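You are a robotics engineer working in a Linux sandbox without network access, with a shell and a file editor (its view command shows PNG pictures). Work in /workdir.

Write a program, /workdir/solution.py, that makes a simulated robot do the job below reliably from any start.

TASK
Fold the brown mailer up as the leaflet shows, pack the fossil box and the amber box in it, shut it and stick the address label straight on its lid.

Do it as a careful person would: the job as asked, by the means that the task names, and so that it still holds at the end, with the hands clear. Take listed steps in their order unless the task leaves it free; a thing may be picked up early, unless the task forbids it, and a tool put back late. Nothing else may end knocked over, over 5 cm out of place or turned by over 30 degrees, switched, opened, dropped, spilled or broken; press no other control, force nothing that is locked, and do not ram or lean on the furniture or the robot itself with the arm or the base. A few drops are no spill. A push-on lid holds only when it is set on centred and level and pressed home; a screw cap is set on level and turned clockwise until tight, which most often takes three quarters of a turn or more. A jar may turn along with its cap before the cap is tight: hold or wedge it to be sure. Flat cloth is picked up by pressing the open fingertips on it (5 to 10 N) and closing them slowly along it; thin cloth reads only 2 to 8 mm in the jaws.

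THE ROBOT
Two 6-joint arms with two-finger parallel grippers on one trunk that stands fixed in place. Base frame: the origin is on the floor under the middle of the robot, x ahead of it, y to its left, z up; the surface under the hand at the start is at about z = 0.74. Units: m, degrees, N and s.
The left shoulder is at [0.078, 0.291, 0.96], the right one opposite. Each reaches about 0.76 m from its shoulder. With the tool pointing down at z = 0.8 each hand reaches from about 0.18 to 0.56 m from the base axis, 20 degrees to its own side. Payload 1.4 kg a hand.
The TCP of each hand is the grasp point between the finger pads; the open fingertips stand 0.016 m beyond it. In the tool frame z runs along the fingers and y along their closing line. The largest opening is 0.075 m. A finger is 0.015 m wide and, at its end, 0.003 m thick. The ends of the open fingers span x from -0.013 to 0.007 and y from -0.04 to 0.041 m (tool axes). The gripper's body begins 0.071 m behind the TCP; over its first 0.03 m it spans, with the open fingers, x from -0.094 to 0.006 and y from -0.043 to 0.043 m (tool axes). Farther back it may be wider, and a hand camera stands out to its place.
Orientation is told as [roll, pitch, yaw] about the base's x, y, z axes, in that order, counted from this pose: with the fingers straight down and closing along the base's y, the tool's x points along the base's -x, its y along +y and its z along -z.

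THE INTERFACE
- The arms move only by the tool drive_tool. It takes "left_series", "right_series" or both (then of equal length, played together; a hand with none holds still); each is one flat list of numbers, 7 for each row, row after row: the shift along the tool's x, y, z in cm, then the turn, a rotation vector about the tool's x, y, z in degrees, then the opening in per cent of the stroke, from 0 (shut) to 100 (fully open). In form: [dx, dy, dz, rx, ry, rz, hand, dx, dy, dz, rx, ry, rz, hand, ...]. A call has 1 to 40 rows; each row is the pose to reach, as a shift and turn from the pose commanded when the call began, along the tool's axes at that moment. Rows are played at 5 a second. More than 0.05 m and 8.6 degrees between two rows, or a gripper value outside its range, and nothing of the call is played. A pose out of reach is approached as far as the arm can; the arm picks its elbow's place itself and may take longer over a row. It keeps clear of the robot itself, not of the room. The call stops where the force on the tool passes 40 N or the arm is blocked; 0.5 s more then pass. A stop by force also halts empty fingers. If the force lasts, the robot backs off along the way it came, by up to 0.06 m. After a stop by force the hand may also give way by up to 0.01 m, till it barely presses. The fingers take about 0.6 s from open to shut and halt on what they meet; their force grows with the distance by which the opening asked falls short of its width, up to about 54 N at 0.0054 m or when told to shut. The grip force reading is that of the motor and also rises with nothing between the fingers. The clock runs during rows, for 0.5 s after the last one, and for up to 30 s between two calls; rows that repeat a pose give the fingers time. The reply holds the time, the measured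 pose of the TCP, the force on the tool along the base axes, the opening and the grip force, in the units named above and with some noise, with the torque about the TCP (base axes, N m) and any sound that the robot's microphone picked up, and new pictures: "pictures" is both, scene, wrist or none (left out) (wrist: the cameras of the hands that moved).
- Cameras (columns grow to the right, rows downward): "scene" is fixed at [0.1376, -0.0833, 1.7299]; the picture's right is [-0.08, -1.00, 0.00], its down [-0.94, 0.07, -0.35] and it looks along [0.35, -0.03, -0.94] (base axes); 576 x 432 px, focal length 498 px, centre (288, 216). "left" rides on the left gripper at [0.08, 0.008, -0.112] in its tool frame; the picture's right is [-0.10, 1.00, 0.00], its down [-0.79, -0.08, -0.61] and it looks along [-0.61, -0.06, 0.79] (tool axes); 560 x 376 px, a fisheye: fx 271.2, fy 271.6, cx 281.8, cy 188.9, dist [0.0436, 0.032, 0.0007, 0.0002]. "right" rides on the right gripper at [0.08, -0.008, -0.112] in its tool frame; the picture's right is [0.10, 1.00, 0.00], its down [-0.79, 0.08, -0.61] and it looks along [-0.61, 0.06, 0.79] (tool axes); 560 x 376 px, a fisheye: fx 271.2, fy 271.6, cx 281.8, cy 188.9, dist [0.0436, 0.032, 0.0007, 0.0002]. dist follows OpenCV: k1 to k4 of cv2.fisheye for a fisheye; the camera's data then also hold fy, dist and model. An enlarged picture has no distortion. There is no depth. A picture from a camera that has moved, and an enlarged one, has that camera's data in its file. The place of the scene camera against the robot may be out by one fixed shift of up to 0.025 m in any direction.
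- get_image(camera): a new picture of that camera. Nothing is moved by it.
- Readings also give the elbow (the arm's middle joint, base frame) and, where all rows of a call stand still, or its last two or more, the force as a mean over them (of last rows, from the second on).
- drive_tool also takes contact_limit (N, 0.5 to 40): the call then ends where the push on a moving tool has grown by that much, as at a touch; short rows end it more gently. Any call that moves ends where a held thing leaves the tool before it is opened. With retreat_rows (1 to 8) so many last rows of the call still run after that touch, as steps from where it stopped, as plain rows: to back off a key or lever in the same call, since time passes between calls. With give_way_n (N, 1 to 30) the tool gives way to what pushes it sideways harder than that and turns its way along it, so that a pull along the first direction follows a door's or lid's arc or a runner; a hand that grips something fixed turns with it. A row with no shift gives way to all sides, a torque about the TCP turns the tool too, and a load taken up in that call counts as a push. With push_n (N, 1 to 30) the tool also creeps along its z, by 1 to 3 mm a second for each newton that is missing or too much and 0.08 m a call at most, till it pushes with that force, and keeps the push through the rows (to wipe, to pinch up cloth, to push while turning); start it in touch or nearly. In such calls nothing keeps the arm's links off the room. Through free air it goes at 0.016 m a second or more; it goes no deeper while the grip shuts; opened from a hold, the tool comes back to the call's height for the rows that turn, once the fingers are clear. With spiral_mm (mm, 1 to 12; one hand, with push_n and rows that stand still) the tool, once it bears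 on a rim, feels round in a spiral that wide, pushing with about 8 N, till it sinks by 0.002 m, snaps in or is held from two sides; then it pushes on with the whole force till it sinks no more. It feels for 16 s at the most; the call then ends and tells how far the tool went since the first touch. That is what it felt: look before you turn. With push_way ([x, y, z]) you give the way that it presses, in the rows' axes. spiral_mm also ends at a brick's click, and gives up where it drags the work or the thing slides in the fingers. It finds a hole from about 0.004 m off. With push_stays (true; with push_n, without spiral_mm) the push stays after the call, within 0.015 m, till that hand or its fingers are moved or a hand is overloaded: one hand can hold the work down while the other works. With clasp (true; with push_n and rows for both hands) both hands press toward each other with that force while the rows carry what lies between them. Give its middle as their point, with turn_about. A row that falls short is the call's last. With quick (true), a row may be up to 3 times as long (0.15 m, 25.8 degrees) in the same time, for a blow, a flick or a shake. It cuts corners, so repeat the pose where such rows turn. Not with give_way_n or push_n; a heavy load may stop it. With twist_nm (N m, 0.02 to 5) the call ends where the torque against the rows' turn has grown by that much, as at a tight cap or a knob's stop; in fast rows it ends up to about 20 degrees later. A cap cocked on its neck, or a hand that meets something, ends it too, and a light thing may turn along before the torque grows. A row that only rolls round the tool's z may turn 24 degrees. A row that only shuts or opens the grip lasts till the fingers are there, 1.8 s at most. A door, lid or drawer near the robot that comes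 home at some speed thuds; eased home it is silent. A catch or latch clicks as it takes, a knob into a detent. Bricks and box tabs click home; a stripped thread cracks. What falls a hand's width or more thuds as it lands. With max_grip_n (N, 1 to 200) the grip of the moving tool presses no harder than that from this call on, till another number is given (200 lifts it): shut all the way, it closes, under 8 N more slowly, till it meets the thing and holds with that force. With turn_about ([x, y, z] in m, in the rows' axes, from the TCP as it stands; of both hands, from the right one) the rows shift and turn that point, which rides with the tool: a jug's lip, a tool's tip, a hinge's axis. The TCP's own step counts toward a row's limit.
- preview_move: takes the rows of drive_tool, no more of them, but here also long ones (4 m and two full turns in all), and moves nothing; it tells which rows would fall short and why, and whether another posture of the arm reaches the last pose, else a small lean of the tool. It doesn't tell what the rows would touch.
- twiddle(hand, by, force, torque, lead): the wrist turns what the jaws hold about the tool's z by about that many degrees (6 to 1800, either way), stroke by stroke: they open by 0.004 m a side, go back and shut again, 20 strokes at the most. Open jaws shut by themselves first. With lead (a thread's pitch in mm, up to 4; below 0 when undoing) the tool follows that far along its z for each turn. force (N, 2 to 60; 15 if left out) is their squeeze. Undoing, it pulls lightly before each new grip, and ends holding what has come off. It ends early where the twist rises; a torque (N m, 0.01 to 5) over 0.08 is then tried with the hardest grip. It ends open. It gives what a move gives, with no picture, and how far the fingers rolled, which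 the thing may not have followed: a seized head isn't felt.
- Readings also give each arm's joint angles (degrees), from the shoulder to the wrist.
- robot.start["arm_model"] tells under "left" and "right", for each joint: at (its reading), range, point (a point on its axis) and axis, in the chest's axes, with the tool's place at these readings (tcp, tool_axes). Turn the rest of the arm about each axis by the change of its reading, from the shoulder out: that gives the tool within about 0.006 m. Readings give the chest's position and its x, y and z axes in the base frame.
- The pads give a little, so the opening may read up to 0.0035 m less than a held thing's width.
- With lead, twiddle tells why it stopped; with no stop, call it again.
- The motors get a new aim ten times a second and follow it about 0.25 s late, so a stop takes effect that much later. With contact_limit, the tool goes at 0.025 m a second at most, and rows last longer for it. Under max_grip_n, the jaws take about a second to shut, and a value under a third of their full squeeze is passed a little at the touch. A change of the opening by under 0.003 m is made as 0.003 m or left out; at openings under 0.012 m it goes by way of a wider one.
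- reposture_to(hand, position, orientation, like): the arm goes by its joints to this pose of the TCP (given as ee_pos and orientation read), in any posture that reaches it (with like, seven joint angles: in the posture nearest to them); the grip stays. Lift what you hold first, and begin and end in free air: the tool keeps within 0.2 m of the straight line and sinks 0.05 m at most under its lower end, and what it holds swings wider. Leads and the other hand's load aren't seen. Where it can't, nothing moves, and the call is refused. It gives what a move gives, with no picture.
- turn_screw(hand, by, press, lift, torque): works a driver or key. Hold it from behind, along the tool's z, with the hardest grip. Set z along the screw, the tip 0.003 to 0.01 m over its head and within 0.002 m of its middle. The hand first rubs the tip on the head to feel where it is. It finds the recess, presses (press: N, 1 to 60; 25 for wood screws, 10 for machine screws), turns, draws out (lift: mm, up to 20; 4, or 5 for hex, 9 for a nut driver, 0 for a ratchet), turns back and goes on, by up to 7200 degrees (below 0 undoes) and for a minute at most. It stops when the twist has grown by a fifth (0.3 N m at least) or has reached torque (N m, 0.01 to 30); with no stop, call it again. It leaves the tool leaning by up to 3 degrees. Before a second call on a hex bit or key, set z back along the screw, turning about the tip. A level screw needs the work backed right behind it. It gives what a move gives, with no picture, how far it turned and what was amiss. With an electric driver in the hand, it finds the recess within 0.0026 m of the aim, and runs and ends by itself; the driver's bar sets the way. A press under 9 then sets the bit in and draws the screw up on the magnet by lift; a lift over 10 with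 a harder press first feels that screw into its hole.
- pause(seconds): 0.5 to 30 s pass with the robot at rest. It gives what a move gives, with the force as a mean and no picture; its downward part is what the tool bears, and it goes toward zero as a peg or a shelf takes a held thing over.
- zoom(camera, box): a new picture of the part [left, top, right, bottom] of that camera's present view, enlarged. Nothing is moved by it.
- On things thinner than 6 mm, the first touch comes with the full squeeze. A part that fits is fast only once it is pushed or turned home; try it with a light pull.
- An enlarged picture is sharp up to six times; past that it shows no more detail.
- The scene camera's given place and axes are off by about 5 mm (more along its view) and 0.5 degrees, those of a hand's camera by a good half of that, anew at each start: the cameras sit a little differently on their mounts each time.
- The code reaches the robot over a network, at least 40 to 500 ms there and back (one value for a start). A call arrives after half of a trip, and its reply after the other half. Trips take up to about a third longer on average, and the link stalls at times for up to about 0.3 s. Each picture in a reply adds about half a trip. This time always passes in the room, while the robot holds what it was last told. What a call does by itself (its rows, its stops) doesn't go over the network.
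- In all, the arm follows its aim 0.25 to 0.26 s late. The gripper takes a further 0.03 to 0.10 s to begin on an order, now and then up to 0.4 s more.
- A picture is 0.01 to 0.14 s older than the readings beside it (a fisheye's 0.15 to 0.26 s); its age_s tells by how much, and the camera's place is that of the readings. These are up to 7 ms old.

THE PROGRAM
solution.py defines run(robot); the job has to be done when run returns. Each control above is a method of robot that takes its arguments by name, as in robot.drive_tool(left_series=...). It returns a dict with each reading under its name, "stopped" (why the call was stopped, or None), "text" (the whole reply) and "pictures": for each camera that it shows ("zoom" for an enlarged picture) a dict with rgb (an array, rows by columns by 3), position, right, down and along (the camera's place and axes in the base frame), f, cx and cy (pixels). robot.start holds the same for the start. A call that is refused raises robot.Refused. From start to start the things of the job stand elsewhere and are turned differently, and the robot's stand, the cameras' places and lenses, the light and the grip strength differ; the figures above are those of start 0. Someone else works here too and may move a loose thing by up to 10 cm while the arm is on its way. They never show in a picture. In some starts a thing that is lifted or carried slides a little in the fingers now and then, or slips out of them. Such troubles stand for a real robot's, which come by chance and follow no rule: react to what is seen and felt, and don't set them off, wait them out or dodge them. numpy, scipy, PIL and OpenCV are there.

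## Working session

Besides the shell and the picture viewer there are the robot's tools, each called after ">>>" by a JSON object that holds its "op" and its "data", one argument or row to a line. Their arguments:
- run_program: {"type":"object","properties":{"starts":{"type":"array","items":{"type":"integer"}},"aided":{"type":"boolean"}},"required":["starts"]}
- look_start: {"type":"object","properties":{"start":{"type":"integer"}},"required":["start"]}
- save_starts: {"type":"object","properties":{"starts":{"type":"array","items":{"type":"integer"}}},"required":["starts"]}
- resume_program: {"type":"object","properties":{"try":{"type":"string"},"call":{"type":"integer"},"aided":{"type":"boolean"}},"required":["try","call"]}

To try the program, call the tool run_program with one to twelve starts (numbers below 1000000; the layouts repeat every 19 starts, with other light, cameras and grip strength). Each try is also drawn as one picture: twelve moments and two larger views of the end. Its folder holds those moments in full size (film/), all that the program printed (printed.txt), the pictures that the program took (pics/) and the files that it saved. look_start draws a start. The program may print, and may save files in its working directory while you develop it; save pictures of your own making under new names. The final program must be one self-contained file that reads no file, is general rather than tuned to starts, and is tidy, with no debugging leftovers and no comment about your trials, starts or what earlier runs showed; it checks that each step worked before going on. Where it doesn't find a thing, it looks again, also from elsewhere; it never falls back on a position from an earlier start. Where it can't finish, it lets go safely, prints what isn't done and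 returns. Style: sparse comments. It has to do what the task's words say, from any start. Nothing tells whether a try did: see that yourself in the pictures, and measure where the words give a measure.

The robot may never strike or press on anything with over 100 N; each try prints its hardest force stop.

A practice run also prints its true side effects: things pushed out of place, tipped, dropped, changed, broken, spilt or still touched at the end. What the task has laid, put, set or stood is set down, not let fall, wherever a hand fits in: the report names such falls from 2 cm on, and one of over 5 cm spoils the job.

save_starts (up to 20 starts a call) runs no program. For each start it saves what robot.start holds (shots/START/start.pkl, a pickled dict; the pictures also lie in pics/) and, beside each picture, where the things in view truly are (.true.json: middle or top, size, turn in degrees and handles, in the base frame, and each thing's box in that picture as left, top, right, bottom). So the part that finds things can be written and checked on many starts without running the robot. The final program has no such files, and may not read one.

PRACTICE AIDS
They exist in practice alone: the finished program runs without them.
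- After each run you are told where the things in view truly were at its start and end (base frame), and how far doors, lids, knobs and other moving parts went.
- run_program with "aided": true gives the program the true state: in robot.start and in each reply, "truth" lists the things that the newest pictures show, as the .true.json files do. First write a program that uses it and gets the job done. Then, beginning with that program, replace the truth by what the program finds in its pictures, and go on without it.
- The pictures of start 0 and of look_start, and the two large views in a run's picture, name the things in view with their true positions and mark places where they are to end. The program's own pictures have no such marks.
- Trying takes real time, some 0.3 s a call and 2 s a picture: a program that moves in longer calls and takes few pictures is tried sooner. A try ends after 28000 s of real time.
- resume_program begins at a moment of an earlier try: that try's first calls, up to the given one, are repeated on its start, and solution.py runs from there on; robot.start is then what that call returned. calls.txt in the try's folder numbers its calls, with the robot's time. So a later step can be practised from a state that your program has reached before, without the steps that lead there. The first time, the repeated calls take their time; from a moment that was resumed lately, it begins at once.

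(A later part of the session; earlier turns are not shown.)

```bash
cd /workdir && cat job.py; cat dev.py
```

```text
class Unfinished(Exception):
    """A part of the job could not be done."""
def table(*rows):
    T=np.array(rows,float);return lambda a:[np.interp(a,T[:,0],c) for c in T.T[1:]]
def sight(b,h,thing=None):
    if not(b.look(h,thing) or b.look(h,thing)):raise Trouble(f'the {thing or "mailer"} is not where it was')
def find_mailer(b):
    cam=b.picture('scene');score,x,y,yaw=spot_mailer(cam,b.scene(),b.ang,b.x[:2])
    if norm([x,y,2*yaw]-b.x[:3]*[1,1,2/rad(1)])>18 and score>.4:b.assume(0,[x,y,rad(yaw)],[5,5,.05])
    b.doubt(5);return b.survey()
def find(b,h,thing):
    """Finds a thing on a hand's side with the scene camera."""
    for _ in range(3):
        b.aside();score,x,y,yaw=spot_thing(b.picture('scene'),b.scene(),thing,beside(h));b.assume(THING,[x,y,rad(yaw)],[6,6,.1])
        if score>.3 and b.survey(thing)>.4:return
    raise Trouble(f'the {thing} is not to be seen')
def beside(h): return(GRID[...,0]>220)&(GRID[...,0]<720)&(abs(GRID[...,1]-h*280)<260)
def recover(b):
    for h in HAND:
        if h not in b.holding:
            with suppress(Trouble):w=b.now(h).slack();b.move(h,[w,w.but(g=max(w.g,25))],hold=2)
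            with suppress(Trouble):b.aside(h)
    if b.holding:b.doubt(4);b.survey()
    else:find_mailer(b)
def attempt(b,what,step,done=lambda:True,tries=3):
    """Does a step until its check holds."""
    for _ in range(tries):
        try:
            step()
            if done():return
        except Trouble as trouble:print(f'{what}: {trouble}');recover(b)
    raise Unfinished(what)
def look_round(b):
    b.aside();b.x[:3]=370,0,0;cam=b.picture('scene');_,x,y,yaw=spot_mailer(cam,b.scene(),b.ang,b.x[:2]);b.assume(0,[x,y,rad(yaw)],[25,25,.1])
    if not b.survey():raise Trouble('the mailer is not to be seen')
    stand=inv(b.M)@frame(Rz(np.clip(yaw,-10,10)),[np.clip(x,340,400),np.clip(y,-70,70),TABLE])
    for k,(p,o) in enumerate((((0,140,110),(-40,5,0)),((60,150,70),(-10,15,-20)))):
        views={h:W(h,p,o,75).moved(stand) for h in HAND};b.go({h:w if k else b.arc(h,w) for h,w in views.items()},free=.5)
        for h in HAND:
            if not k:b.check_mount(h)
            sight(b,h)
    C=b.scene();spot=lambda found:frame(Rz(found[3]),[*found[1:3],TABLE]);one,two=(np.array(spot_thing(cam,C,n,beside(LEFT))[1:3]) for n in(FOSSIL,AMBER))
    tray=spot([0,*(one+two)/2,np.degrees(np.arctan2(*(one-two)[::-1]))]);feeder=spot(spot_thing(cam,C,LABEL,beside(RIGHT)));board=spot(spot_board(cam,C))@frame(Ry(15))
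    b.obstacles=[block(tray,(-105,105),(-55,55),(-50,22)),block(feeder,(-14,105),(-60,60),(-50,75)),block(feeder,(-38,0),(-50,50),(70,78)),block(board,(0,200),(-210,210),(-50,330))];b.edge=spot_edge(cam,C)
def slide(b,goal,press=6):
    """Drags the flat mailer by a fingertip of each hand."""
    start=b.x[:3].copy();shift=inv(b.M)@frame(Rv(UP*goal[2]),[*goal[:2],TABLE]);spots=[((-20,170),(-90,12,0)),((30,170),(-90,12,-15)),((-30,150),(-60,30,0))]
    if b.ang['back']<5:spots+=[((85,110),(-90,25,-10)),((175,105),(-90,25,0))]
    worth=lambda h,p,o:ease(b,h,[W(h,[*p,z],o).moved(M) for z in(0,100) for M in(np.eye(4),shift)],b.obstacles)
    grips={h:max(spots,key=lambda spot:worth(h,*spot)) for h in HAND};at=lambda h,z,F=0:W(h,[*grips[h][0],z],grips[h][1],F=(0,0,-F))
    b.go({h:b.arc(h,at(h,60)) for h in HAND})
    for h in HAND:sight(b,h)
    b.go({h:at(h,15) for h in HAND});b.go({h:at(h,2,press) for h in HAND},step=4);start=b.x[:3].copy()
    local={h:b.tip(h)*[1,1,0]+UP*2 for h in HAND};drag={h:np.zeros(3) for h in HAND};n=int(norm((goal-start)*[1,1,170])/25)+1
    for t in np.r_[1:n+1,n,n]/n:
        b.x[:3]=start+(goal-start)*t;b.go({h:at(h,2).but(p=local[h],F=drag[h]-UP*press) for h in HAND},step=8)
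        drag={h:.9*np.clip(b.force(h)*[1,1,0],-5,5) for h in HAND}
    one,two=(b.tip(h) for h in HAND);heading=lambda v:np.arctan2(v[1],v[0]);middle=app(b.M,(one+two)/2)
    b.x[2]+=heading(one-two)-heading(local[LEFT]-local[RIGHT]);b.x[:2]=(middle-Rv(UP*b.x[2])@(local[LEFT]+local[RIGHT])/2)[:2]
    for a in b.A.values():a.here()
    b.go({h:[b.now(h).but(F=-UP*press),b.now(h).slack().but(UP*15)] for h in HAND});b.aside();b.doubt(7);b.survey()
def carry(b,h,goal):
    """Drags the mailer by its pinched front wall."""
    w=b.now(h);light=w.but(F=-UP*2);b.move(h,light);b.x[:3]=goal;b.move(h,light,step=12);b.move(h,w,hold=3);b.doubt(7);b.survey();b.look(h)
def settle(b,steps,later=()):
    """Brings the mailer to where the hands can do these steps."""
    for k in range(3):
        _,goal=best_place(b,steps,later);now,best=comfort(b,steps,np.array([b.x[:3],goal]))
        if norm((goal-b.x[:3])*[1,1,120])<8 or k and now>min(best-6,18):return
        holders=[h for h,what in b.holding.items() if what=='front']
        if holders:carry(b,holders[0],goal)
        else:slide(b,goal)
def press_down(b,h,where,p,o,F,g,pull=(0,0)):
    if b.holding.get(h)==where:return
    at=lambda z,F=(0,0,0):W(h,[*p[:2],p[2]+z],o,g,0,F)
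    b.swing(h,[at(90),at(40)]);sight(b,h);b.move(h,at(17));b.move(h,at(2),step=6);b.move(h,at(0,[*pull,-F]));b.holding[h]=where
def lift_off(b,h,z):
    w=b.now(h).slack();b.move(h,[w.but(UP*4),w.but(UP*z)]);b.holding.pop(h,None)
class Flap:
    """A free edge of a panel, lifted to bend a crease of yield moment M; the creases in give bend along elastically."""
    def __init__(s,b,h,panel,point,normal,hinge,M,yaw,give={},held='base'):
        vars(s).update(b=b,h=h,panel=next(iter(named(LEFT,**{panel:0}))),p=np.array([*point,CARD/2]),n=np.array([*normal,0.]),hinge=hinge,M=M,yaw=yaw,give=give,held=held)
        s.way=-np.sign(s.n@Rz(yaw)[:,1]);s.g=30;s.off=np.zeros(3);s.flat=unit(s.n);s.before={k:b.angle(h,k) for k in give};s.note()
    def note(s): s.rest=max(s.b.angle(s.h,s.hinge),0);s.most=max(14,s.rest/.45+10)
    def measure(s,rest):
        s.b.expect(8,s.h,**{s.hinge:rest});s.b.look(s.h);s.b.survey();s.note()
    def load(s,a): return np.clip((a-s.rest)/(s.most-s.rest),0,1)
    def frame(s,a,more=0):
        T=fold(named(LEFT,**{s.hinge:a+more},**{k:s.before[k]+v*s.load(a) for k,v in s.give.items()}));return inv(T[s.held])@T[s.panel]
    def edge(s,a): return app(s.frame(a),s.p)+s.off
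    def lever(s,a,inset=0): return app(s.frame(a,1)-s.frame(a),s.p-inset*s.n)/rad(1)
    def finger(s,p,lean,pitch,F=(0,0,0)): return W(s.h,p,(s.yaw,pitch,s.way*lean),s.g,-s.way,np.array(F))
    def at(s,a,lean,pitch,inset=0,N=0,load=1):
        T=s.frame(a);F=-N*T[:3,:3]@s.n;v=s.lever(a,inset);F=F+T[:3,2]*(s.M*s.load(a)-F@v)/(T[:3,2]@v)
        return s.finger(app(T,s.p-inset*s.n)+s.off,lean,pitch,F*load+.2*N*UP)
    def flick(s,N,top,pitch,lean=8):
        """Catches the edge of a flat panel on a finger's pad and lifts it until it stays up a little."""
        b,h=s.b,s.h;e=s.p*[1,1,0];p=e+s.n*9;w=lambda p,F=(0,0,0):s.finger(p,lean,pitch,F)
        b.swing(h,[w(p+UP*90-s.n*30),w(p+UP*35)]);sight(b,h);b.move(h,w(p+UP*12),step=4,free=1);b.move(h,w(p-UP*2),step=3)
        b.move(h,[w(e-UP*2,-s.n*2),w(e-UP*2,-s.n*2-UP*3),w(e-UP*2,-s.n*N-UP*2)],step=2);s.off=(b.tip(h)*[1,h,1]-s.p)*[1,1,0]
        b.move(h,[s.at(0,lean,pitch,0,N).but(UP*2)]+[s.at(a,lean,pitch,0,N) for a in(7,14,top)],step=24)
        s.most,s.rest=top,.43*(top-10);back=s.rest+.2*(top-s.rest)
        b.move(h,[s.at(back,lean,pitch,0,2),s.at(back,lean,pitch,-14,0,0)],step=14);s.off*=0;s.measure(s.rest*.7)
    def loosen(s,height,*how):
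        for _ in range(4):
            if s.edge(s.rest)[2]>height:return
            s.flick(*how)
        raise Trouble('the edge does not come up')
    def lifting(s,a,N,tilt,depth):
        lean,pitch=tilt(a)[:2];v=s.lever(a);shut=s.g==0
        up=rad(np.clip(lean-18*shut+14,0,90-np.degrees(np.arctan2(-v@s.flat,v[2]))));d=UP*np.sin(up)-s.flat*np.cos(up)
        return s.finger(s.edge(a)-UP*depth-s.flat*(depth*np.tan(rad(lean))-shut*(3+.3*depth)),lean,pitch,d*max(N,s.M*s.load(a)/(d@v)))
    def under(s,N,tilt,top,depth=14,step=7):
        """Gets a finger under the raised edge and lifts it to the angle top."""
        b,h,a0=s.b,s.h,s.rest;beside=lambda z:s.finger(s.edge(s.rest)+s.flat*12+UP*z,*tilt(s.rest)[:2])
        if norm(b.now(h).p-beside(30).p)>70:b.swing(h,beside(70));sight(b,h)
        b.move(h,beside(28));sight(b,h);s.note();a0=s.rest;first=min(depth,s.edge(a0)[2]-7)
        b.move(h,beside(6),step=6,free=1);b.move(h,beside(-first),step=6);b.move(h,[s.lifting(a0,N*.6,tilt,first),s.lifting(a0,N,tilt,first)],step=4)
        b.move(h,[s.lifting(a0+(top-a0)*t,N,tilt,first+(depth-first)*t) for t in(.08,.2,.4,.6,.8,1)],step=step)
    def let_down(s,tilt,top,keep):
        s.most,s.rest=top,max(s.rest,keep*(top-10));s.b.move(s.h,[s.lifting(a,.3,tilt,14) for a in np.linspace(top,s.rest,4)[1:]],step=14)
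        s.b.move(s.h,s.b.now(s.h).slack().but(s.n*[16,16*s.h,0]))
def wing(b,h,hinge,yaw,give,held='base'): return Flap(b,h,'wing',(200.5,98.4),(.947,.321),hinge,320,yaw,give,held)
def crease_back(b,h):
    press_down(b,-h,'base',(0,-5,3),(-90,30,0),15,30,(3,-1));f=wing(b,h,'back',-64,dict(lid=13,wing=10));tilt=table((0,18,15),(50,15,35))
    f.loosen(12,4,32,12);f.under(1.5,tilt,58,step=14);f.let_down(tilt,58,.45);f.measure(f.rest)
def crease_front(b,h):
    press_down(b,-h,'front wall',(-68,-8,3),(-90,10,-12),15,0,(2,-1));f=wing(b,h,'front',-75,dict(back=22,lid=8,wing=5),'front');tilt=table((0,12,20),(45,12,35))
    f.under(1,tilt,46,step=14);b.wait(8);f.let_down(tilt,46,.55);lift_off(b,-h,60);b.expect(7,front=14);b.expect(5,back=b.ang['back']);b.look(-h);b.look(h);b.survey()
def hold_side(b,h): press_down(b,h,'side',(-15,186,3),(0,0,0),22,30)
def raise_back(b,h):
    hold_side(b,-h);f=wing(b,h,'back',-85,dict(lid=13,wing=10));f.g=0
    tilt=table((20,18,25,14),(55,18,43,14),(85,15,45,14),(100,15,45,42),(135,0,40,42));f.under(1.5,tilt,max(65,f.rest+8),step=14);f.give=dict(lid=9,wing=5);extra=0
    for angles in((80,88),(100,112),(124,134)):
        path=[f.at(a,*tilt(a)) for a in angles];b.move(h,[w.but(F=w.F+extra) for w in path],step=10);extra=.7*(b.force(h)-path[-1].F)*[1,1,0]
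    b.wait(25);f.most,f.rest=135,77
    b.move(h,[f.at(a,*tilt(a)) for a in np.linspace(135,f.rest,5)[1:]]+[f.at(f.rest-12,*tilt(f.rest)[:2],inset) for inset in(14,-25)],step=14)
    b.move(h,b.now(h).but([0,h*80,0]));b.expect(20,back=70);b.aside(h);b.survey()
def press_back(b,h):
    hold_side(b,-h);a0=b.ang['back'];tilt=table((60,-36,-50),(75,-24,-46),(100,-10,-40),(125,0,-25),(145,-5,-12))
    def at(a,F=0,off=0,down=0):
        T=fold({'back':a})['back'];return W(h,app(T,[101,66,-6-off]),(0,*tilt(a)),F=T[:3,2]*F-UP*down)
    way_in=lambda w:[w.but([-30,h*130,110]),w.but([12,h*90,70]),w.but([6,h*30,22]),w]
    b.swing(h,way_in(at(a0,0,9))[:2]);sight(b,h);b.move(h,way_in(at(a0,0,9))[2:],step=15,free=1)
    b.move(h,[at(a,7*(a-a0)/(135-a0)) for a in np.linspace(a0,133,7)],step=9);b.expect(5,back=138)
    for k in range(7):
        b.expect(5,back=max(138,b.ang['back']));b.expect(8,earBL=-8,earBR=-8);b.survey()
        if b.ang['back']>142.5:break
        b.move(h,at(138+k,7+k*.6,0,2+k*1.2),step=5,hold=5)
    b.wait(30);b.move(h,[at(a,7*(a-86)/54) for a in np.linspace(140,86,5)],step=12);b.move(h,way_in(at(81,0,9))[::-1],step=20)
    b.expect(8,back=86);b.expect(6,earBL=-5,earBR=-5);b.aside();b.survey()
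def raise_front(b,h):
    press_down(b,-h,'floor',(-2,50,3),(-90,38,0),20,60,(-3,0));f=Flap(b,h,'front',(-112.6,56),(-1,0),'front',320,-90)
    f.under(2,table((15,25,25),(55,22,35),(86,0,35)),86,18);grip=lambda z,pitch,g,F:W(h,(-54,58,z),(-90,pitch,0),g,0,F)
    b.move(h,[grip(40,36,6,(5.5,0,0)),grip(9,36,6,(5.5,0,-3))],step=8);b.move(h,grip(9,36,0,(0,0,-3)),hold=3);check_pinch(b,h,1,6)
    w=b.now(-h).slack();b.move(-h,[w.but(UP*5),w.but([0,-h*60,70]),w.but([0,-h*140,110])]);b.aside(-h)
    b.move(h,grip(3,30,0,(0,0,-20)),hold=10);b.holding[h]='front';b.fix(front=90);b.doubt(4);b.survey()
def check_pinch(b,h,least,most):
    if not isinstance(b,Rehearsal) and not least<b.A[h].w<most:raise Trouble(f'the fingers hold {b.A[h].w:.1f} mm')
def take_front(b,h):
    if b.holding.get(h)=='front':return
    at=lambda z,g,F=0:W(h,(-55,47+(z-36)*.4,z),(-90,35,0),g,0,(0,0,-F))
    b.swing(h,[at(130,44).but([-20,0,0]),at(85,44)]);sight(b,h);b.move(h,at(36,44),step=12,free=1);b.move(h,at(36,0),hold=3);check_pinch(b,h,1,6)
    b.move(h,at(36,0,15),hold=3);b.holding[h]='front';b.doubt(4);b.survey()
def let_go(b,h):
    if h not in b.holding:return
    w=b.now(h).slack();b.move(h,[w,w.but([-6,0,3],g=36)],hold=2);b.move(h,w.but([-6,h*30,70],g=36),step=12);b.aside(h)
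def turn_ear(b,h,ear,wall,tilt,r,height,top,M=100):
    """Sweeps an ear or a wing round past its place and lets it spring back; wall gives its carrier's angle meanwhile."""
    parent,_,pivot,outline=PANELS[ear+'L'];X=np.sign(outline[0][0])*(54+height)
    def at(a,load=1,off=0):
        T=fold({**b.ang,parent:wall(a),ear+'L':a})[ear+'L'];return W(h,app(T,[X,pivot+r-min(a,60)/6,-3-off]),tilt(a),F=T[:3,2]*M*load/r)
    a0=b.angle(h,ear);first=lambda:at(a0,0,14);b.swing(h,[first().but([0,h*25,150]),first().but([0,h*25,60])],step=20);sight(b,h)
    b.move(h,[first().but([0,h*25,30]),first()],step=20);b.move(h,[at(a0,0)]+[at(a) for a in np.linspace(max(14,a0+10),top,8)],step=7);b.wait(8);rest=.6*(top-10)
    b.move(h,[at(a,load) for a,load in zip(np.linspace(top,rest,4)[1:],(.6,.3,0))]+[at(rest,0,10)],step=12)
    w=b.now(h);b.move(h,[w.but([-10,h*25,40]),w.but([-25,h*50,100])]);b.expect(30,h,**{ear:rest-5})
    if parent not in b.fixed:b.expect(8,**{parent:wall(top)})
    b.look(h);b.aside(h);b.survey()
def back_ear(b,h):
    free='back' not in b.fixed;wall=table((0,b.ang['back']),(14,88),(60,84 if free else 88),(125,75 if free else 84))
    turn_ear(b,h,'earB',lambda a:wall(a)[0],table((0,15,12,-45),(45,15,15,-45),(90,0,42,-40),(150,-10,46,-27)),39,22,150 if free else 145)
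def front_ear(b,h): turn_ear(b,h,'earF',lambda a:88,lambda a:(-90,38,0),38,28,126)
def nudge_back(b,h):
    at=lambda X,Y=106,Z=104,F=0:W(h,(X,Y,Z),(0,22,-35),F=(-F,0,0));X=86+120/np.tan(rad(b.ang['back']))
    b.swing(h,[at(0,200,120),at(X,175,110),at(X)]);b.move(h,at(54,F=1),step=10);b.move(h,at(90),step=10);b.move(h,[at(95,175,110),at(0,200,120)])
    b.expect(8,back=84);b.aside(h);b.survey()
def U(a): return np.array([0,np.cos(rad(a)),np.sin(rad(a))])
SIDE=np.array([-5,85.6,1.4]);SIDE_PITCH=27
def lift_side(b,h):
    f=Flap(b,h,'inner',(-5,207.2),(0,1),'top',80,5,dict(outer=10,inner=13));f.loosen(10,3,45,8);f.yaw=0;f.under(1,table((15,25,10),(57,10,SIDE_PITCH)),57,18)
    held=lambda outer,psi,M,g=0,r=38:W(h,SIDE+59.1*U(outer)+6.8*U(psi-8)+r*U(psi),(0,SIDE_PITCH,psi-90),g,0,U(outer+90)*M/59)
    b.move(h,held(10,80,70,6),step=8);b.move(h,held(10,80,70),hold=3);check_pinch(b,h,1,6)
    b.move(h,[held(16,82,190),held(35,90,190),held(55,97,200),held(70,101,210),held(80,104,230)],step=8);b.wait(3)
    b.move(h,[held(60,85,100),held(40,65,0),held(40,65,0,24),held(40,65,0,24,85)],step=12);b.move(h,b.now(h).but(U(-25)*[1,45*h,45]))
    b.expect(10,h,outer=40,top=20);b.expect(3,h,inner=1);b.look(h);b.survey()
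def roll_side(b,h):
< truncated lines 197-213 >
...,-26)),hold=10);b.move(h,at(7,0,(4,0,-20)),max_grip_n=200,hold=3)
    w=at(9,0);b.move(h,[w,w.but(UP*3,g=26)],hold=2);b.move(h,w.but([-25,0,75],g=26),step=12);b.aside(h)
def close_side(b,h): lift_side(b,h);roll_side(b,h);lock_side(b,h)
def side_steps(h): return [partial(step,h=h) for step in(back_ear,front_ear,close_side)]
def fold_side(b,h):
    name=HAND[h];attempt(b,'making room',lambda:settle(b,side_steps(h)))
    attempt(b,f'folding in the {name} back ear',lambda:back_ear(b,h),lambda:b.angle(h,'earB')>72)
    if b.ang['back']<82:attempt(b,'standing the back wall up',lambda:nudge_back(b,h),lambda:b.ang['back']>80)
    attempt(b,f'folding in the {name} front ear',lambda:front_ear(b,h),lambda:b.angle(h,'earF')>68)
    attempt(b,f'rolling the {name} side wall',lambda:close_side(b,h),lambda:b.clicks>0,1)
    b.fix(h,outer=89.6,top=82,inner=98,earF=90,earB=90,front=89.5,back=89);b.doubt(4);b.survey()
def pack(b,thing,Y):
    width=SIZE[thing][1];at=lambda p,g,F=0,roll=0:W(LEFT,p,(0,30,roll),g,0,(0,0,-F));find(b,LEFT,thing)
    pick=lambda z,g,turn,roll:at((-6,0,z),g,0,roll).moved(inv(b.M)@b.place(thing)@frame(Rz(turn)))
    how=max(product((0,180),(0,-10,10,-20,20)),key=lambda how:min(ease(b,LEFT,[pick(z,72,*how) for z in(7,130)]),24)-abs(how[1])/2)
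    b.swing(LEFT,pick(80,72,*how));sight(b,LEFT,thing);b.move(LEFT,pick(40,72,*how),free=1);sight(b,LEFT,thing)
    b.move(LEFT,pick(7,72,*how),step=12);b.move(LEFT,pick(7,0,*how),hold=4,max_grip_n=12);held=partial(check_pinch,b,LEFT,width-6,width+4);held()
    b.move(LEFT,pick(30,0,*how),step=12);held();b.swing(LEFT,at((-45,190,100),0));held();b.move(LEFT,at((-20,Y,90),0),free=1);held();b.look(LEFT)
    b.move(LEFT,[at((-5,Y,55),0),at((-3,Y,14),0)],step=12);b.move(LEFT,at((-3,Y,9),0,2),step=4,hold=2)
    b.move(LEFT,at((-3,Y,9),width+5,1),hold=3,max_grip_n=200);b.move(LEFT,[at((-5,Y*.85,40),width+5),at((-25,Y*.7,90),width+5),at((-45,190,110),width+5)],step=15)
def fold_wing(b,h):
    take_front(b,-h);lid=table((0,0),(14,10),(60,8),(90,2),(160,-4))
    turn_ear(b,h,'wing',lambda a:lid(a)[0],table((0,15,12,-45),(45,15,15,-45),(90,0,42,-40),(160,-10,56,-27)),40,121,160,80)
def bend_tuck(b,h,top=76,lean=42):
    take_front(b,-h);upright=fold({'back':90})['tuck']
    def at(a,g=0,out=0,M=0):
        w=W(h,app(upright,[244+out*np.cos(rad(lean)),48+out*np.sin(rad(lean)),CARD/2]),(-90,lean,0),g)
        return w.moved(fold({**b.ang,'tuck':a})['tuck']@inv(upright)).but(F=(M/103,0,0))
    a0=b.ang['tuck'];b.swing(h,[at(a0,44,70).but([-40,h*70,0]),at(a0,44,50)]);sight(b,h);b.move(h,at(a0,44),step=12,free=1);b.move(h,at(a0),hold=3);check_pinch(b,h,1,6)
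    b.move(h,[at(a,M=170) for a in np.linspace(max(a0,14),top,4)]);b.wait(6);rest=.6*(top-10)
    b.move(h,[at(rest),at(rest,30),at(rest,30,50)],step=15);b.expect(12,tuck=rest);b.expect(3,lid=0);b.look(h);b.aside(h);b.survey()
def shut(b,h,Y=24,r=31):
    """Takes the corner of lid and tuck flap between the fingers, leads the flap in, and presses the lid down."""
    def spots(lid,tuck):
        T=fold({**b.ang,'lid':lid,'tuck':tuck});return app(T['tuck'],[216+r,Y,0]),app(T['lid'],[216-r,Y,0])
    def hand(p,tilt,g,side,F):
        w=W(h,p,(-90,25,0),g,side,F);R=Ry(-tilt)@w.R;return w.but(-2.5*R[:,2],R=R)
    def grip(lid):
        front,rear=spots(lid,118);d=rear-front;return hand((front+rear)/2,np.degrees(np.arctan2(d[2],d[0])),norm(d),0,(0,0,-3.5))
    press=lambda lid,tuck,tilt,g,F=(0,0,0),up=0:hand(spots(lid,tuck)[0]+UP*up,tilt,g,-1,F)
    home=lambda lid,tilt,g,F:hand(spots(lid,90)[1],tilt,g,1,(0,0,-F))
    a0=b.ang['tuck'];b.swing(h,[press(0,a0,0,66,up=35).but([-30,h*130,0]),press(0,a0,0,66,up=35)]);b.look(h);b.move(h,press(0,a0,0,66,up=10),step=15,free=1)
    b.move(h,[press(0,a0,0,66),press(8,(a0+76)/2,0,66,(0,0,-2.8)),press(10,76,-5,64,(.5,0,-5.3)),press(10,100,-15,56,(1,0,-5.5))],step=7)
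    b.move(h,grip(12),step=7,hold=3);b.move(h,[grip(a) for a in(25,38,50,58,66)],step=7)
    b.move(h,[home(67,14,44,4.5),home(70,8,60,4.5),home(80,4,64,5),home(90,0,66,6)],step=7);b.move(h,home(90,0,66,14),hold=5)
    b.expect(10,lid=88);b.expect(3,tuck=88);b.aside(h);b.doubt(6);b.survey()
def slope(a): return np.array([-np.cos(rad(a)),0,np.sin(rad(a))])
LID=61;ADDRESS=frame(p=(3,-20,LID));BAR=np.array([-12.5,0,0]);BITE=14
def label_grip(O,side,tilt): return lambda p,g=0:P(p,Ry(tilt)@np.c_[[0,-side,0],[0,0,-side],[1,0,0]],g,side).moved(O)
def pinch_path(O,side,tilt):
    w=label_grip(O,side,tilt);at=lambda a:BAR+25*slope(a)-BITE*slope(tilt)
    peel=[w(BAR+[du,0,dz]+(25-BITE)*slope(tilt)) for du,dz in((1,12),(8,32),(16,56),(5,95))]
    return [w(at(0)+[-16,0,55],60),w(at(0)+[-16,0,-1],60)]+[w(at(tilt*k),60*(1-k)) for k in(0,.5,1)]+peel
def lay_path(O,side,tilt):
    w=label_grip(O,side,tilt);at=lambda far,middle:[37.5,0,0]+25*slope(far)+25*slope(middle)+(25-BITE)*slope(tilt)
    return [w(at(tilt,tilt)+UP*z) for z in(60,12,0)]+[w(at(tilt*far,tilt*middle)) for far,middle in((.5,.67),(0,.33),(0,0))]
def turned(a): pivot=np.array([50,80,0]);return frame(Rz(a),pivot-Rz(a)@pivot)
def plan_label(b):
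    """How far to turn the box, which finger goes under the label, and the hand's tilt at the feeder and at the lid."""
    plans=[]
    for side,turn in product(HAND,range(0,41,8)):
        pick=max((ease(b,RIGHT,pinch_path(inv(b.M)@b.place(LABEL),side,t),b.obstacles[1:2])-t*.4,t) for t in range(30,76,9))
        solid=[*b.obstacles,block(b.M@turned(turn),(-56,56),(-88,88),(0,LID))]
        lay=max((ease(b,RIGHT,lay_path(turned(turn)@ADDRESS,side,t),solid)-t*.4,t) for t in range(39,76,9))
        plans.append((min(pick[0],lay[0])+(pick[0]+lay[0])/4-turn/7-6*(turn>0),turn,side,pick[1],lay[1]))
    return max(plans)[1:]
def turn_box(b,a):
    at=lambda X,z,F=0:W(RIGHT,(X,72,z),(-60,15,0),F=(F,0,0));b.swing(RIGHT,[at(-72,110),at(-72,35)])
    path=[at(-59,35,1.2).moved(turned(k)) for k in np.linspace(0,a,4)];b.move(RIGHT,path,step=6);b.move(RIGHT,path[-1].slack().but([-10,0,0]));b.aside()
    b.x[:2]=(b.M@turned(a))[:2,3];b.x[2]+=rad(a);b.doubt(10);find_mailer(b)
def stick_label(b):
    for _ in range(3):
        find(b,RIGHT,LABEL);turn,side,pick,lay=plan_label(b)
        if not turn:break
        turn_box(b,turn)
    path=lambda:pinch_path(inv(b.M)@b.place(LABEL),side,pick);b.swing(RIGHT,path()[0],free=1)
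    for k in(1,2):sight(b,RIGHT,LABEL);b.move(RIGHT,path()[k],step=7,free=1)
    b.look(RIGHT,LABEL);b.move(RIGHT,path()[3:5],step=4,hold=3);b.move(RIGHT,path()[5:],step=10)
    press_down(b,LEFT,'lid',(32,68,LID),(0,0,-42),12,0);path=lay_path(ADDRESS,side,lay)
    b.swing(RIGHT,path[0],free=1);b.look(RIGHT);b.move(RIGHT,path[1],step=8,free=1);b.look(RIGHT);b.move(RIGHT,path[2:],step=4)
    w=path[-1].but(g=14);b.move(RIGHT,w,hold=2);b.move(RIGHT,[w.but([-12,0,-3]),w.but([-28,0,0],F=(-3,0,0)),w.but([-40,0,25],F=(-3,0,0))],step=4);b.aside(RIGHT);b.aside(LEFT)
def smooth_label(b):
    at=lambda u,z,F=0:W(RIGHT,(u,0,z),(0,10,0),40,0,(0,0,-F)).moved(ADDRESS);find_mailer(b);b.swing(RIGHT,at(25,50));b.look(RIGHT)
    for u in(25,0,-25):b.move(RIGHT,[at(u,20),at(u,8)]);b.move(RIGHT,[at(u,0),at(u,0,5)],step=5,hold=2);lift_off(b,RIGHT,20)
    b.aside()
def do(step,*hands): return [partial(step,h=h) for h in hands]
def crease_steps(h): return do(crease_back,h)+do(crease_front,h)
def raise_steps(h): return do(raise_back,h)+do(press_back,h)
def handier(b,steps,later=lambda h:(),bias=0): return max(HAND,key=lambda h:best_place(b,steps(h),steps(h)+list(later(h)))[0]+bias*h)
def survey_table(b): attempt(b,'finding the mailer',lambda:look_round(b))
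def crease_walls(b):
    h=handier(b,crease_steps,raise_steps);attempt(b,'making room',lambda:settle(b,crease_steps(h),crease_steps(h)+raise_steps(h)))
    attempt(b,'creasing the back wall',lambda:crease_back(b,h),lambda:b.ang['back']>14)
    attempt(b,'creasing the front wall',lambda:crease_front(b,h),lambda:b.ang['front']>10);b.aside()
def stand_back(b):
    h=handier(b,raise_steps);attempt(b,'making room',lambda:settle(b,raise_steps(h)))
    attempt(b,'raising the back wall',lambda:raise_back(b,h),lambda:b.ang['back']>58)
    attempt(b,'setting the back wall',lambda:press_back(b,h),lambda:b.ang['back']>72)
def front_steps(h): return do(raise_front,-h)
def stand_front(b):
    h=handier(b,front_steps,lambda h:front_steps(h)+side_steps(h));attempt(b,'making room',lambda:settle(b,front_steps(h),front_steps(h)+side_steps(h)))
    attempt(b,'raising the front wall',lambda:raise_front(b,-h))
def first_side(b): fold_side(b,-next(iter(b.holding)))
def second_side(b):
    h=next(iter(b.holding));let_go(b,h);attempt(b,'holding the front wall',lambda:take_front(b,-h));fold_side(b,h)
def pack_boxes(b):
    for h in HAND:let_go(b,h)
    b.doubt(4);b.survey()
    for thing,Y in((FOSSIL,-28),(AMBER,31)):attempt(b,f'packing the {thing}',lambda:pack(b,thing,Y))
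    b.aside();find_mailer(b)
def fold_lid(b):
    for h in(LEFT,RIGHT):
        let_go(b,h);attempt(b,'holding the front wall',lambda:(take_front(b,-h),settle(b,do(fold_wing,h))))
        attempt(b,f'folding the {HAND[h]} wing',lambda:fold_wing(b,h),lambda:b.angle(h,'wing')>78)
    attempt(b,'making room',lambda:settle(b,do(bend_tuck,RIGHT)+do(shut,RIGHT)))
    attempt(b,'bending the tuck flap',lambda:bend_tuck(b,RIGHT),lambda:b.ang['tuck']>25)
def shut_lid(b):
    let_go(b,LEFT);b.doubt(4);b.survey();attempt(b,'shutting the lid',lambda:shut(b,RIGHT),lambda:b.ang['lid']>86,1);b.fix(lid=91,tuck=88,wingL=92,wingR=92)
def label_lid(b): attempt(b,'sticking the label on',lambda:stick_label(b),tries=1);attempt(b,'pressing the label down',lambda:smooth_label(b))
STAGES=[survey_table,crease_walls,stand_back,stand_front,first_side,second_side,pack_boxes,fold_lid,shut_lid,label_lid]
def run(robot):
    b=Rig(robot)
    try:
        for stage in STAGES:stage(b)
    except(Unfinished,Trouble) as reason:
        print(f'Not done: {reason}, and what comes after it.');b.holding.clear()
        with suppress(Trouble):recover(b)
# development harness (not part of the final program)
import pickle,base64,traceback,sys,time
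np.set_printoptions(precision=1,suppress=True,linewidth=200)
TRUE_NAMES={'front wall':'front','back wall':'back','lid':'lid','tuck flap':'tuck',**{f'{a} {b}':c+a[0].upper() for a in('left','right') for b,c in(('front ear','earF'),('back ear','earB'),('lid wing','wing'),('outer wall','outer'),('wall top','top'),('inner wall','inner'))}}
class Dev:log=open('log.txt','w');now={};pics=();n=0;clock=0;until=None;ck=None
def LOG(*a):print(*a,file=Dev.log,flush=True)
class Counted:
    def __init__(s,r): s.r_=r;s.start=r.start;s.Refused=r.Refused
    def __getattr__(s,k):
        def f(**a):
            try:out=getattr(s.r_,k)(**a)
            except s.Refused as e:LOG('   REFUSED',str(e)[:200]);raise
            Dev.n+=1;Dev.clock=out.get('clock',Dev.clock);t=out.get('truth')
            if t and out.get('pictures'):Dev.now={x['name']:x for x in(t['things'] if isinstance(t,dict) else t)}
            ex=[l for l in out['text'].split('\n') if k=='drive_tool' and not l.startswith(('left_','right_','clock','chest','left joints','right joints','truth','stops so far'))]
            if ex:LOG('   TEXT',str(ex)[:230])
            return out
        return f
def truths():return {TRUE_NAMES[k[13:]]:x['now'] for k,x in Dev.now.items() if k[13:] in TRUE_NAMES and 'now' in x}
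def caller():
    f=sys._getframe(2);o=[]
    while f and len(o)<2:
        n=f.f_code.co_name
        if n not in('move','swing','go','<lambda>','sight','look','survey','attempt','_attempt','<dictcomp>'):o.append(n)
        f=f.f_back
    return '<'.join(o)
def angles(b,all=True):
    t=truths();return ' '.join(f"{k}={a:.0f}"+(f'({t[k]:.0f})' if k in t else '') for k,a in b.ang.items() if max(abs(a),abs(t.get(k,0)))>3 and(k not in b.fixed or abs(a-t.get(k,a))>3))
_go,_fit,_fm,_ft,_attempt,_best=Rig.go,Rig.fit,fit_mailer,fit_thing,attempt,best_place
def go(s,paths,**k):
    who=caller();pic=any(p in who for p in Dev.pics) and not who.startswith('aside')
    _go(s,paths,**k,**({'pictures':'wrist'} if pic else{}))
    for h in paths if not who.startswith('aside') else():
        w=s.now(h);LOG('  ',Dev.n,who,HAND[h][0],w.p.round(),'err',s.tip(h)-w.p,'F',s.force(h),'w',round(s.A[h].w,1),*([f'{k}={v:.0f}' for k,v in truths().items() if abs(v)>3 and k not in s.fixed] if pic else[]))
def dumped(f):
    def g(cam,C0,y0,S,*name):
        out=f(cam,C0,y0,S,*name);Dev.hits=out[2:];pickle.dump((cam.raw,C0,y0,S,out[0],name[0] if name else truths()),open(f'fit_{Dev.n:03d}.pkl','wb'));return out
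    return g
def fit(s,cam,C,J,loose,thing):
    h=LEFT if J[:,9:39].any() else RIGHT if J[:,39:69].any() else 0;old=s.tip(h) if h else 0;share=_fit(s,cam,C,J,loose,thing);m=Dev.now.get(thing or 'brown mailer');k=THING if thing else 0
    est=np.r_[s.x[k:k+2],np.degrees(s.x[k+2])];err=m and est-[*np.array(m['centre'][:2])*1000,m['yaw']+90]
    LOG(' L',Dev.n,HAND.get(h,'scene'),'FAILED'*(not share),'%d/%.2f'%Dev.hits,thing or '',est.round(),'err',err if m else '-',*(['tip',s.tip(h)-old] if h else[]),'' if thing else angles(s));return share
def attempt(b,what,step,done=lambda:True,tries=3):
    def loud():
        try:step()
        except Trouble as t:LOG('* TROUBLE',Dev.n,what,':',t,[f.name for f in traceback.extract_tb(t.__traceback__)][1:-1]);raise
        LOG('*',Dev.n,what,'ok' if done() else 'NOT OK',np.r_[b.x[:2],np.degrees(b.x[2])].round(),angles(b))
    return _attempt(b,what,loud,done,tries)
def best_place(b,steps,later=()):
    t=time.time();w,p=_best(b,steps,later);LOG(' plan',[(s.func.__name__,s.keywords['h']) for s in steps][:2],round(w),(p*[1,1,57.3]).round(),comfort(b,steps,np.array([b.x[:3],p])),round(time.time()-t,1));return w,p
Rig.go,Rig.fit,fit_mailer,fit_thing=go,fit,dumped(_fm),dumped(_ft)
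def save(b,k):
    d={n:v for n,v in vars(b).items() if n not in('r','A','eye')};d['A']={h:{n:vars(v) if n in('goal','K') else v for n,v in vars(a).items()} for h,a in b.A.items()}
    d['eye']={n:v for n,v in vars(b.eye).items() if n not in('rgb','feat','raw')};d['at']=k,Dev.n;pickle.dump(d,open(f'ck_{k}.pkl','wb'));LOG('CHECKPOINT',k,'call',Dev.n,'t',Dev.clock,STAGES[k%len(STAGES)].__name__)
def restore(robot,d):
    mk=lambda c,v:(lambda o:(vars(o).update(v),o)[1])(c.__new__(c));b=mk(Rig,d);b.r=robot;b.eye=mk(Cam,d['eye']);b.eye.rgb=np.zeros((432,576,3));b.A={h:mk(Arm,v) for h,v in d['A'].items()}
    for h,k in ARM.items():a=b.A[h];a.K=mk(Kin,a.K);a.goal=mk(P,a.goal);a.x=b.x[k:k+30]
    return b
def run(robot):
    robot=Counted(robot)
    try:
        if Dev.ck:b=restore(robot,pickle.loads(base64.b64decode(Dev.ck)));first,Dev.n=b.at
        else:b,first=Rig(robot),0
        for k in range(first,Dev.until or len(STAGES)):STAGES[k](b);save(b,k+1)
        LOG('* ALL DONE')
    except Exception as e:LOG('* END',Dev.n,repr(e)[:200],[(f.name,f.lineno) for f in traceback.extract_tb(e.__traceback__)][-4:])
    robot.get_image(camera='scene');LOG('* truth',' '.join(f'{k}={v:.0f}' for k,v in truths().items() if abs(v)>3))
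```

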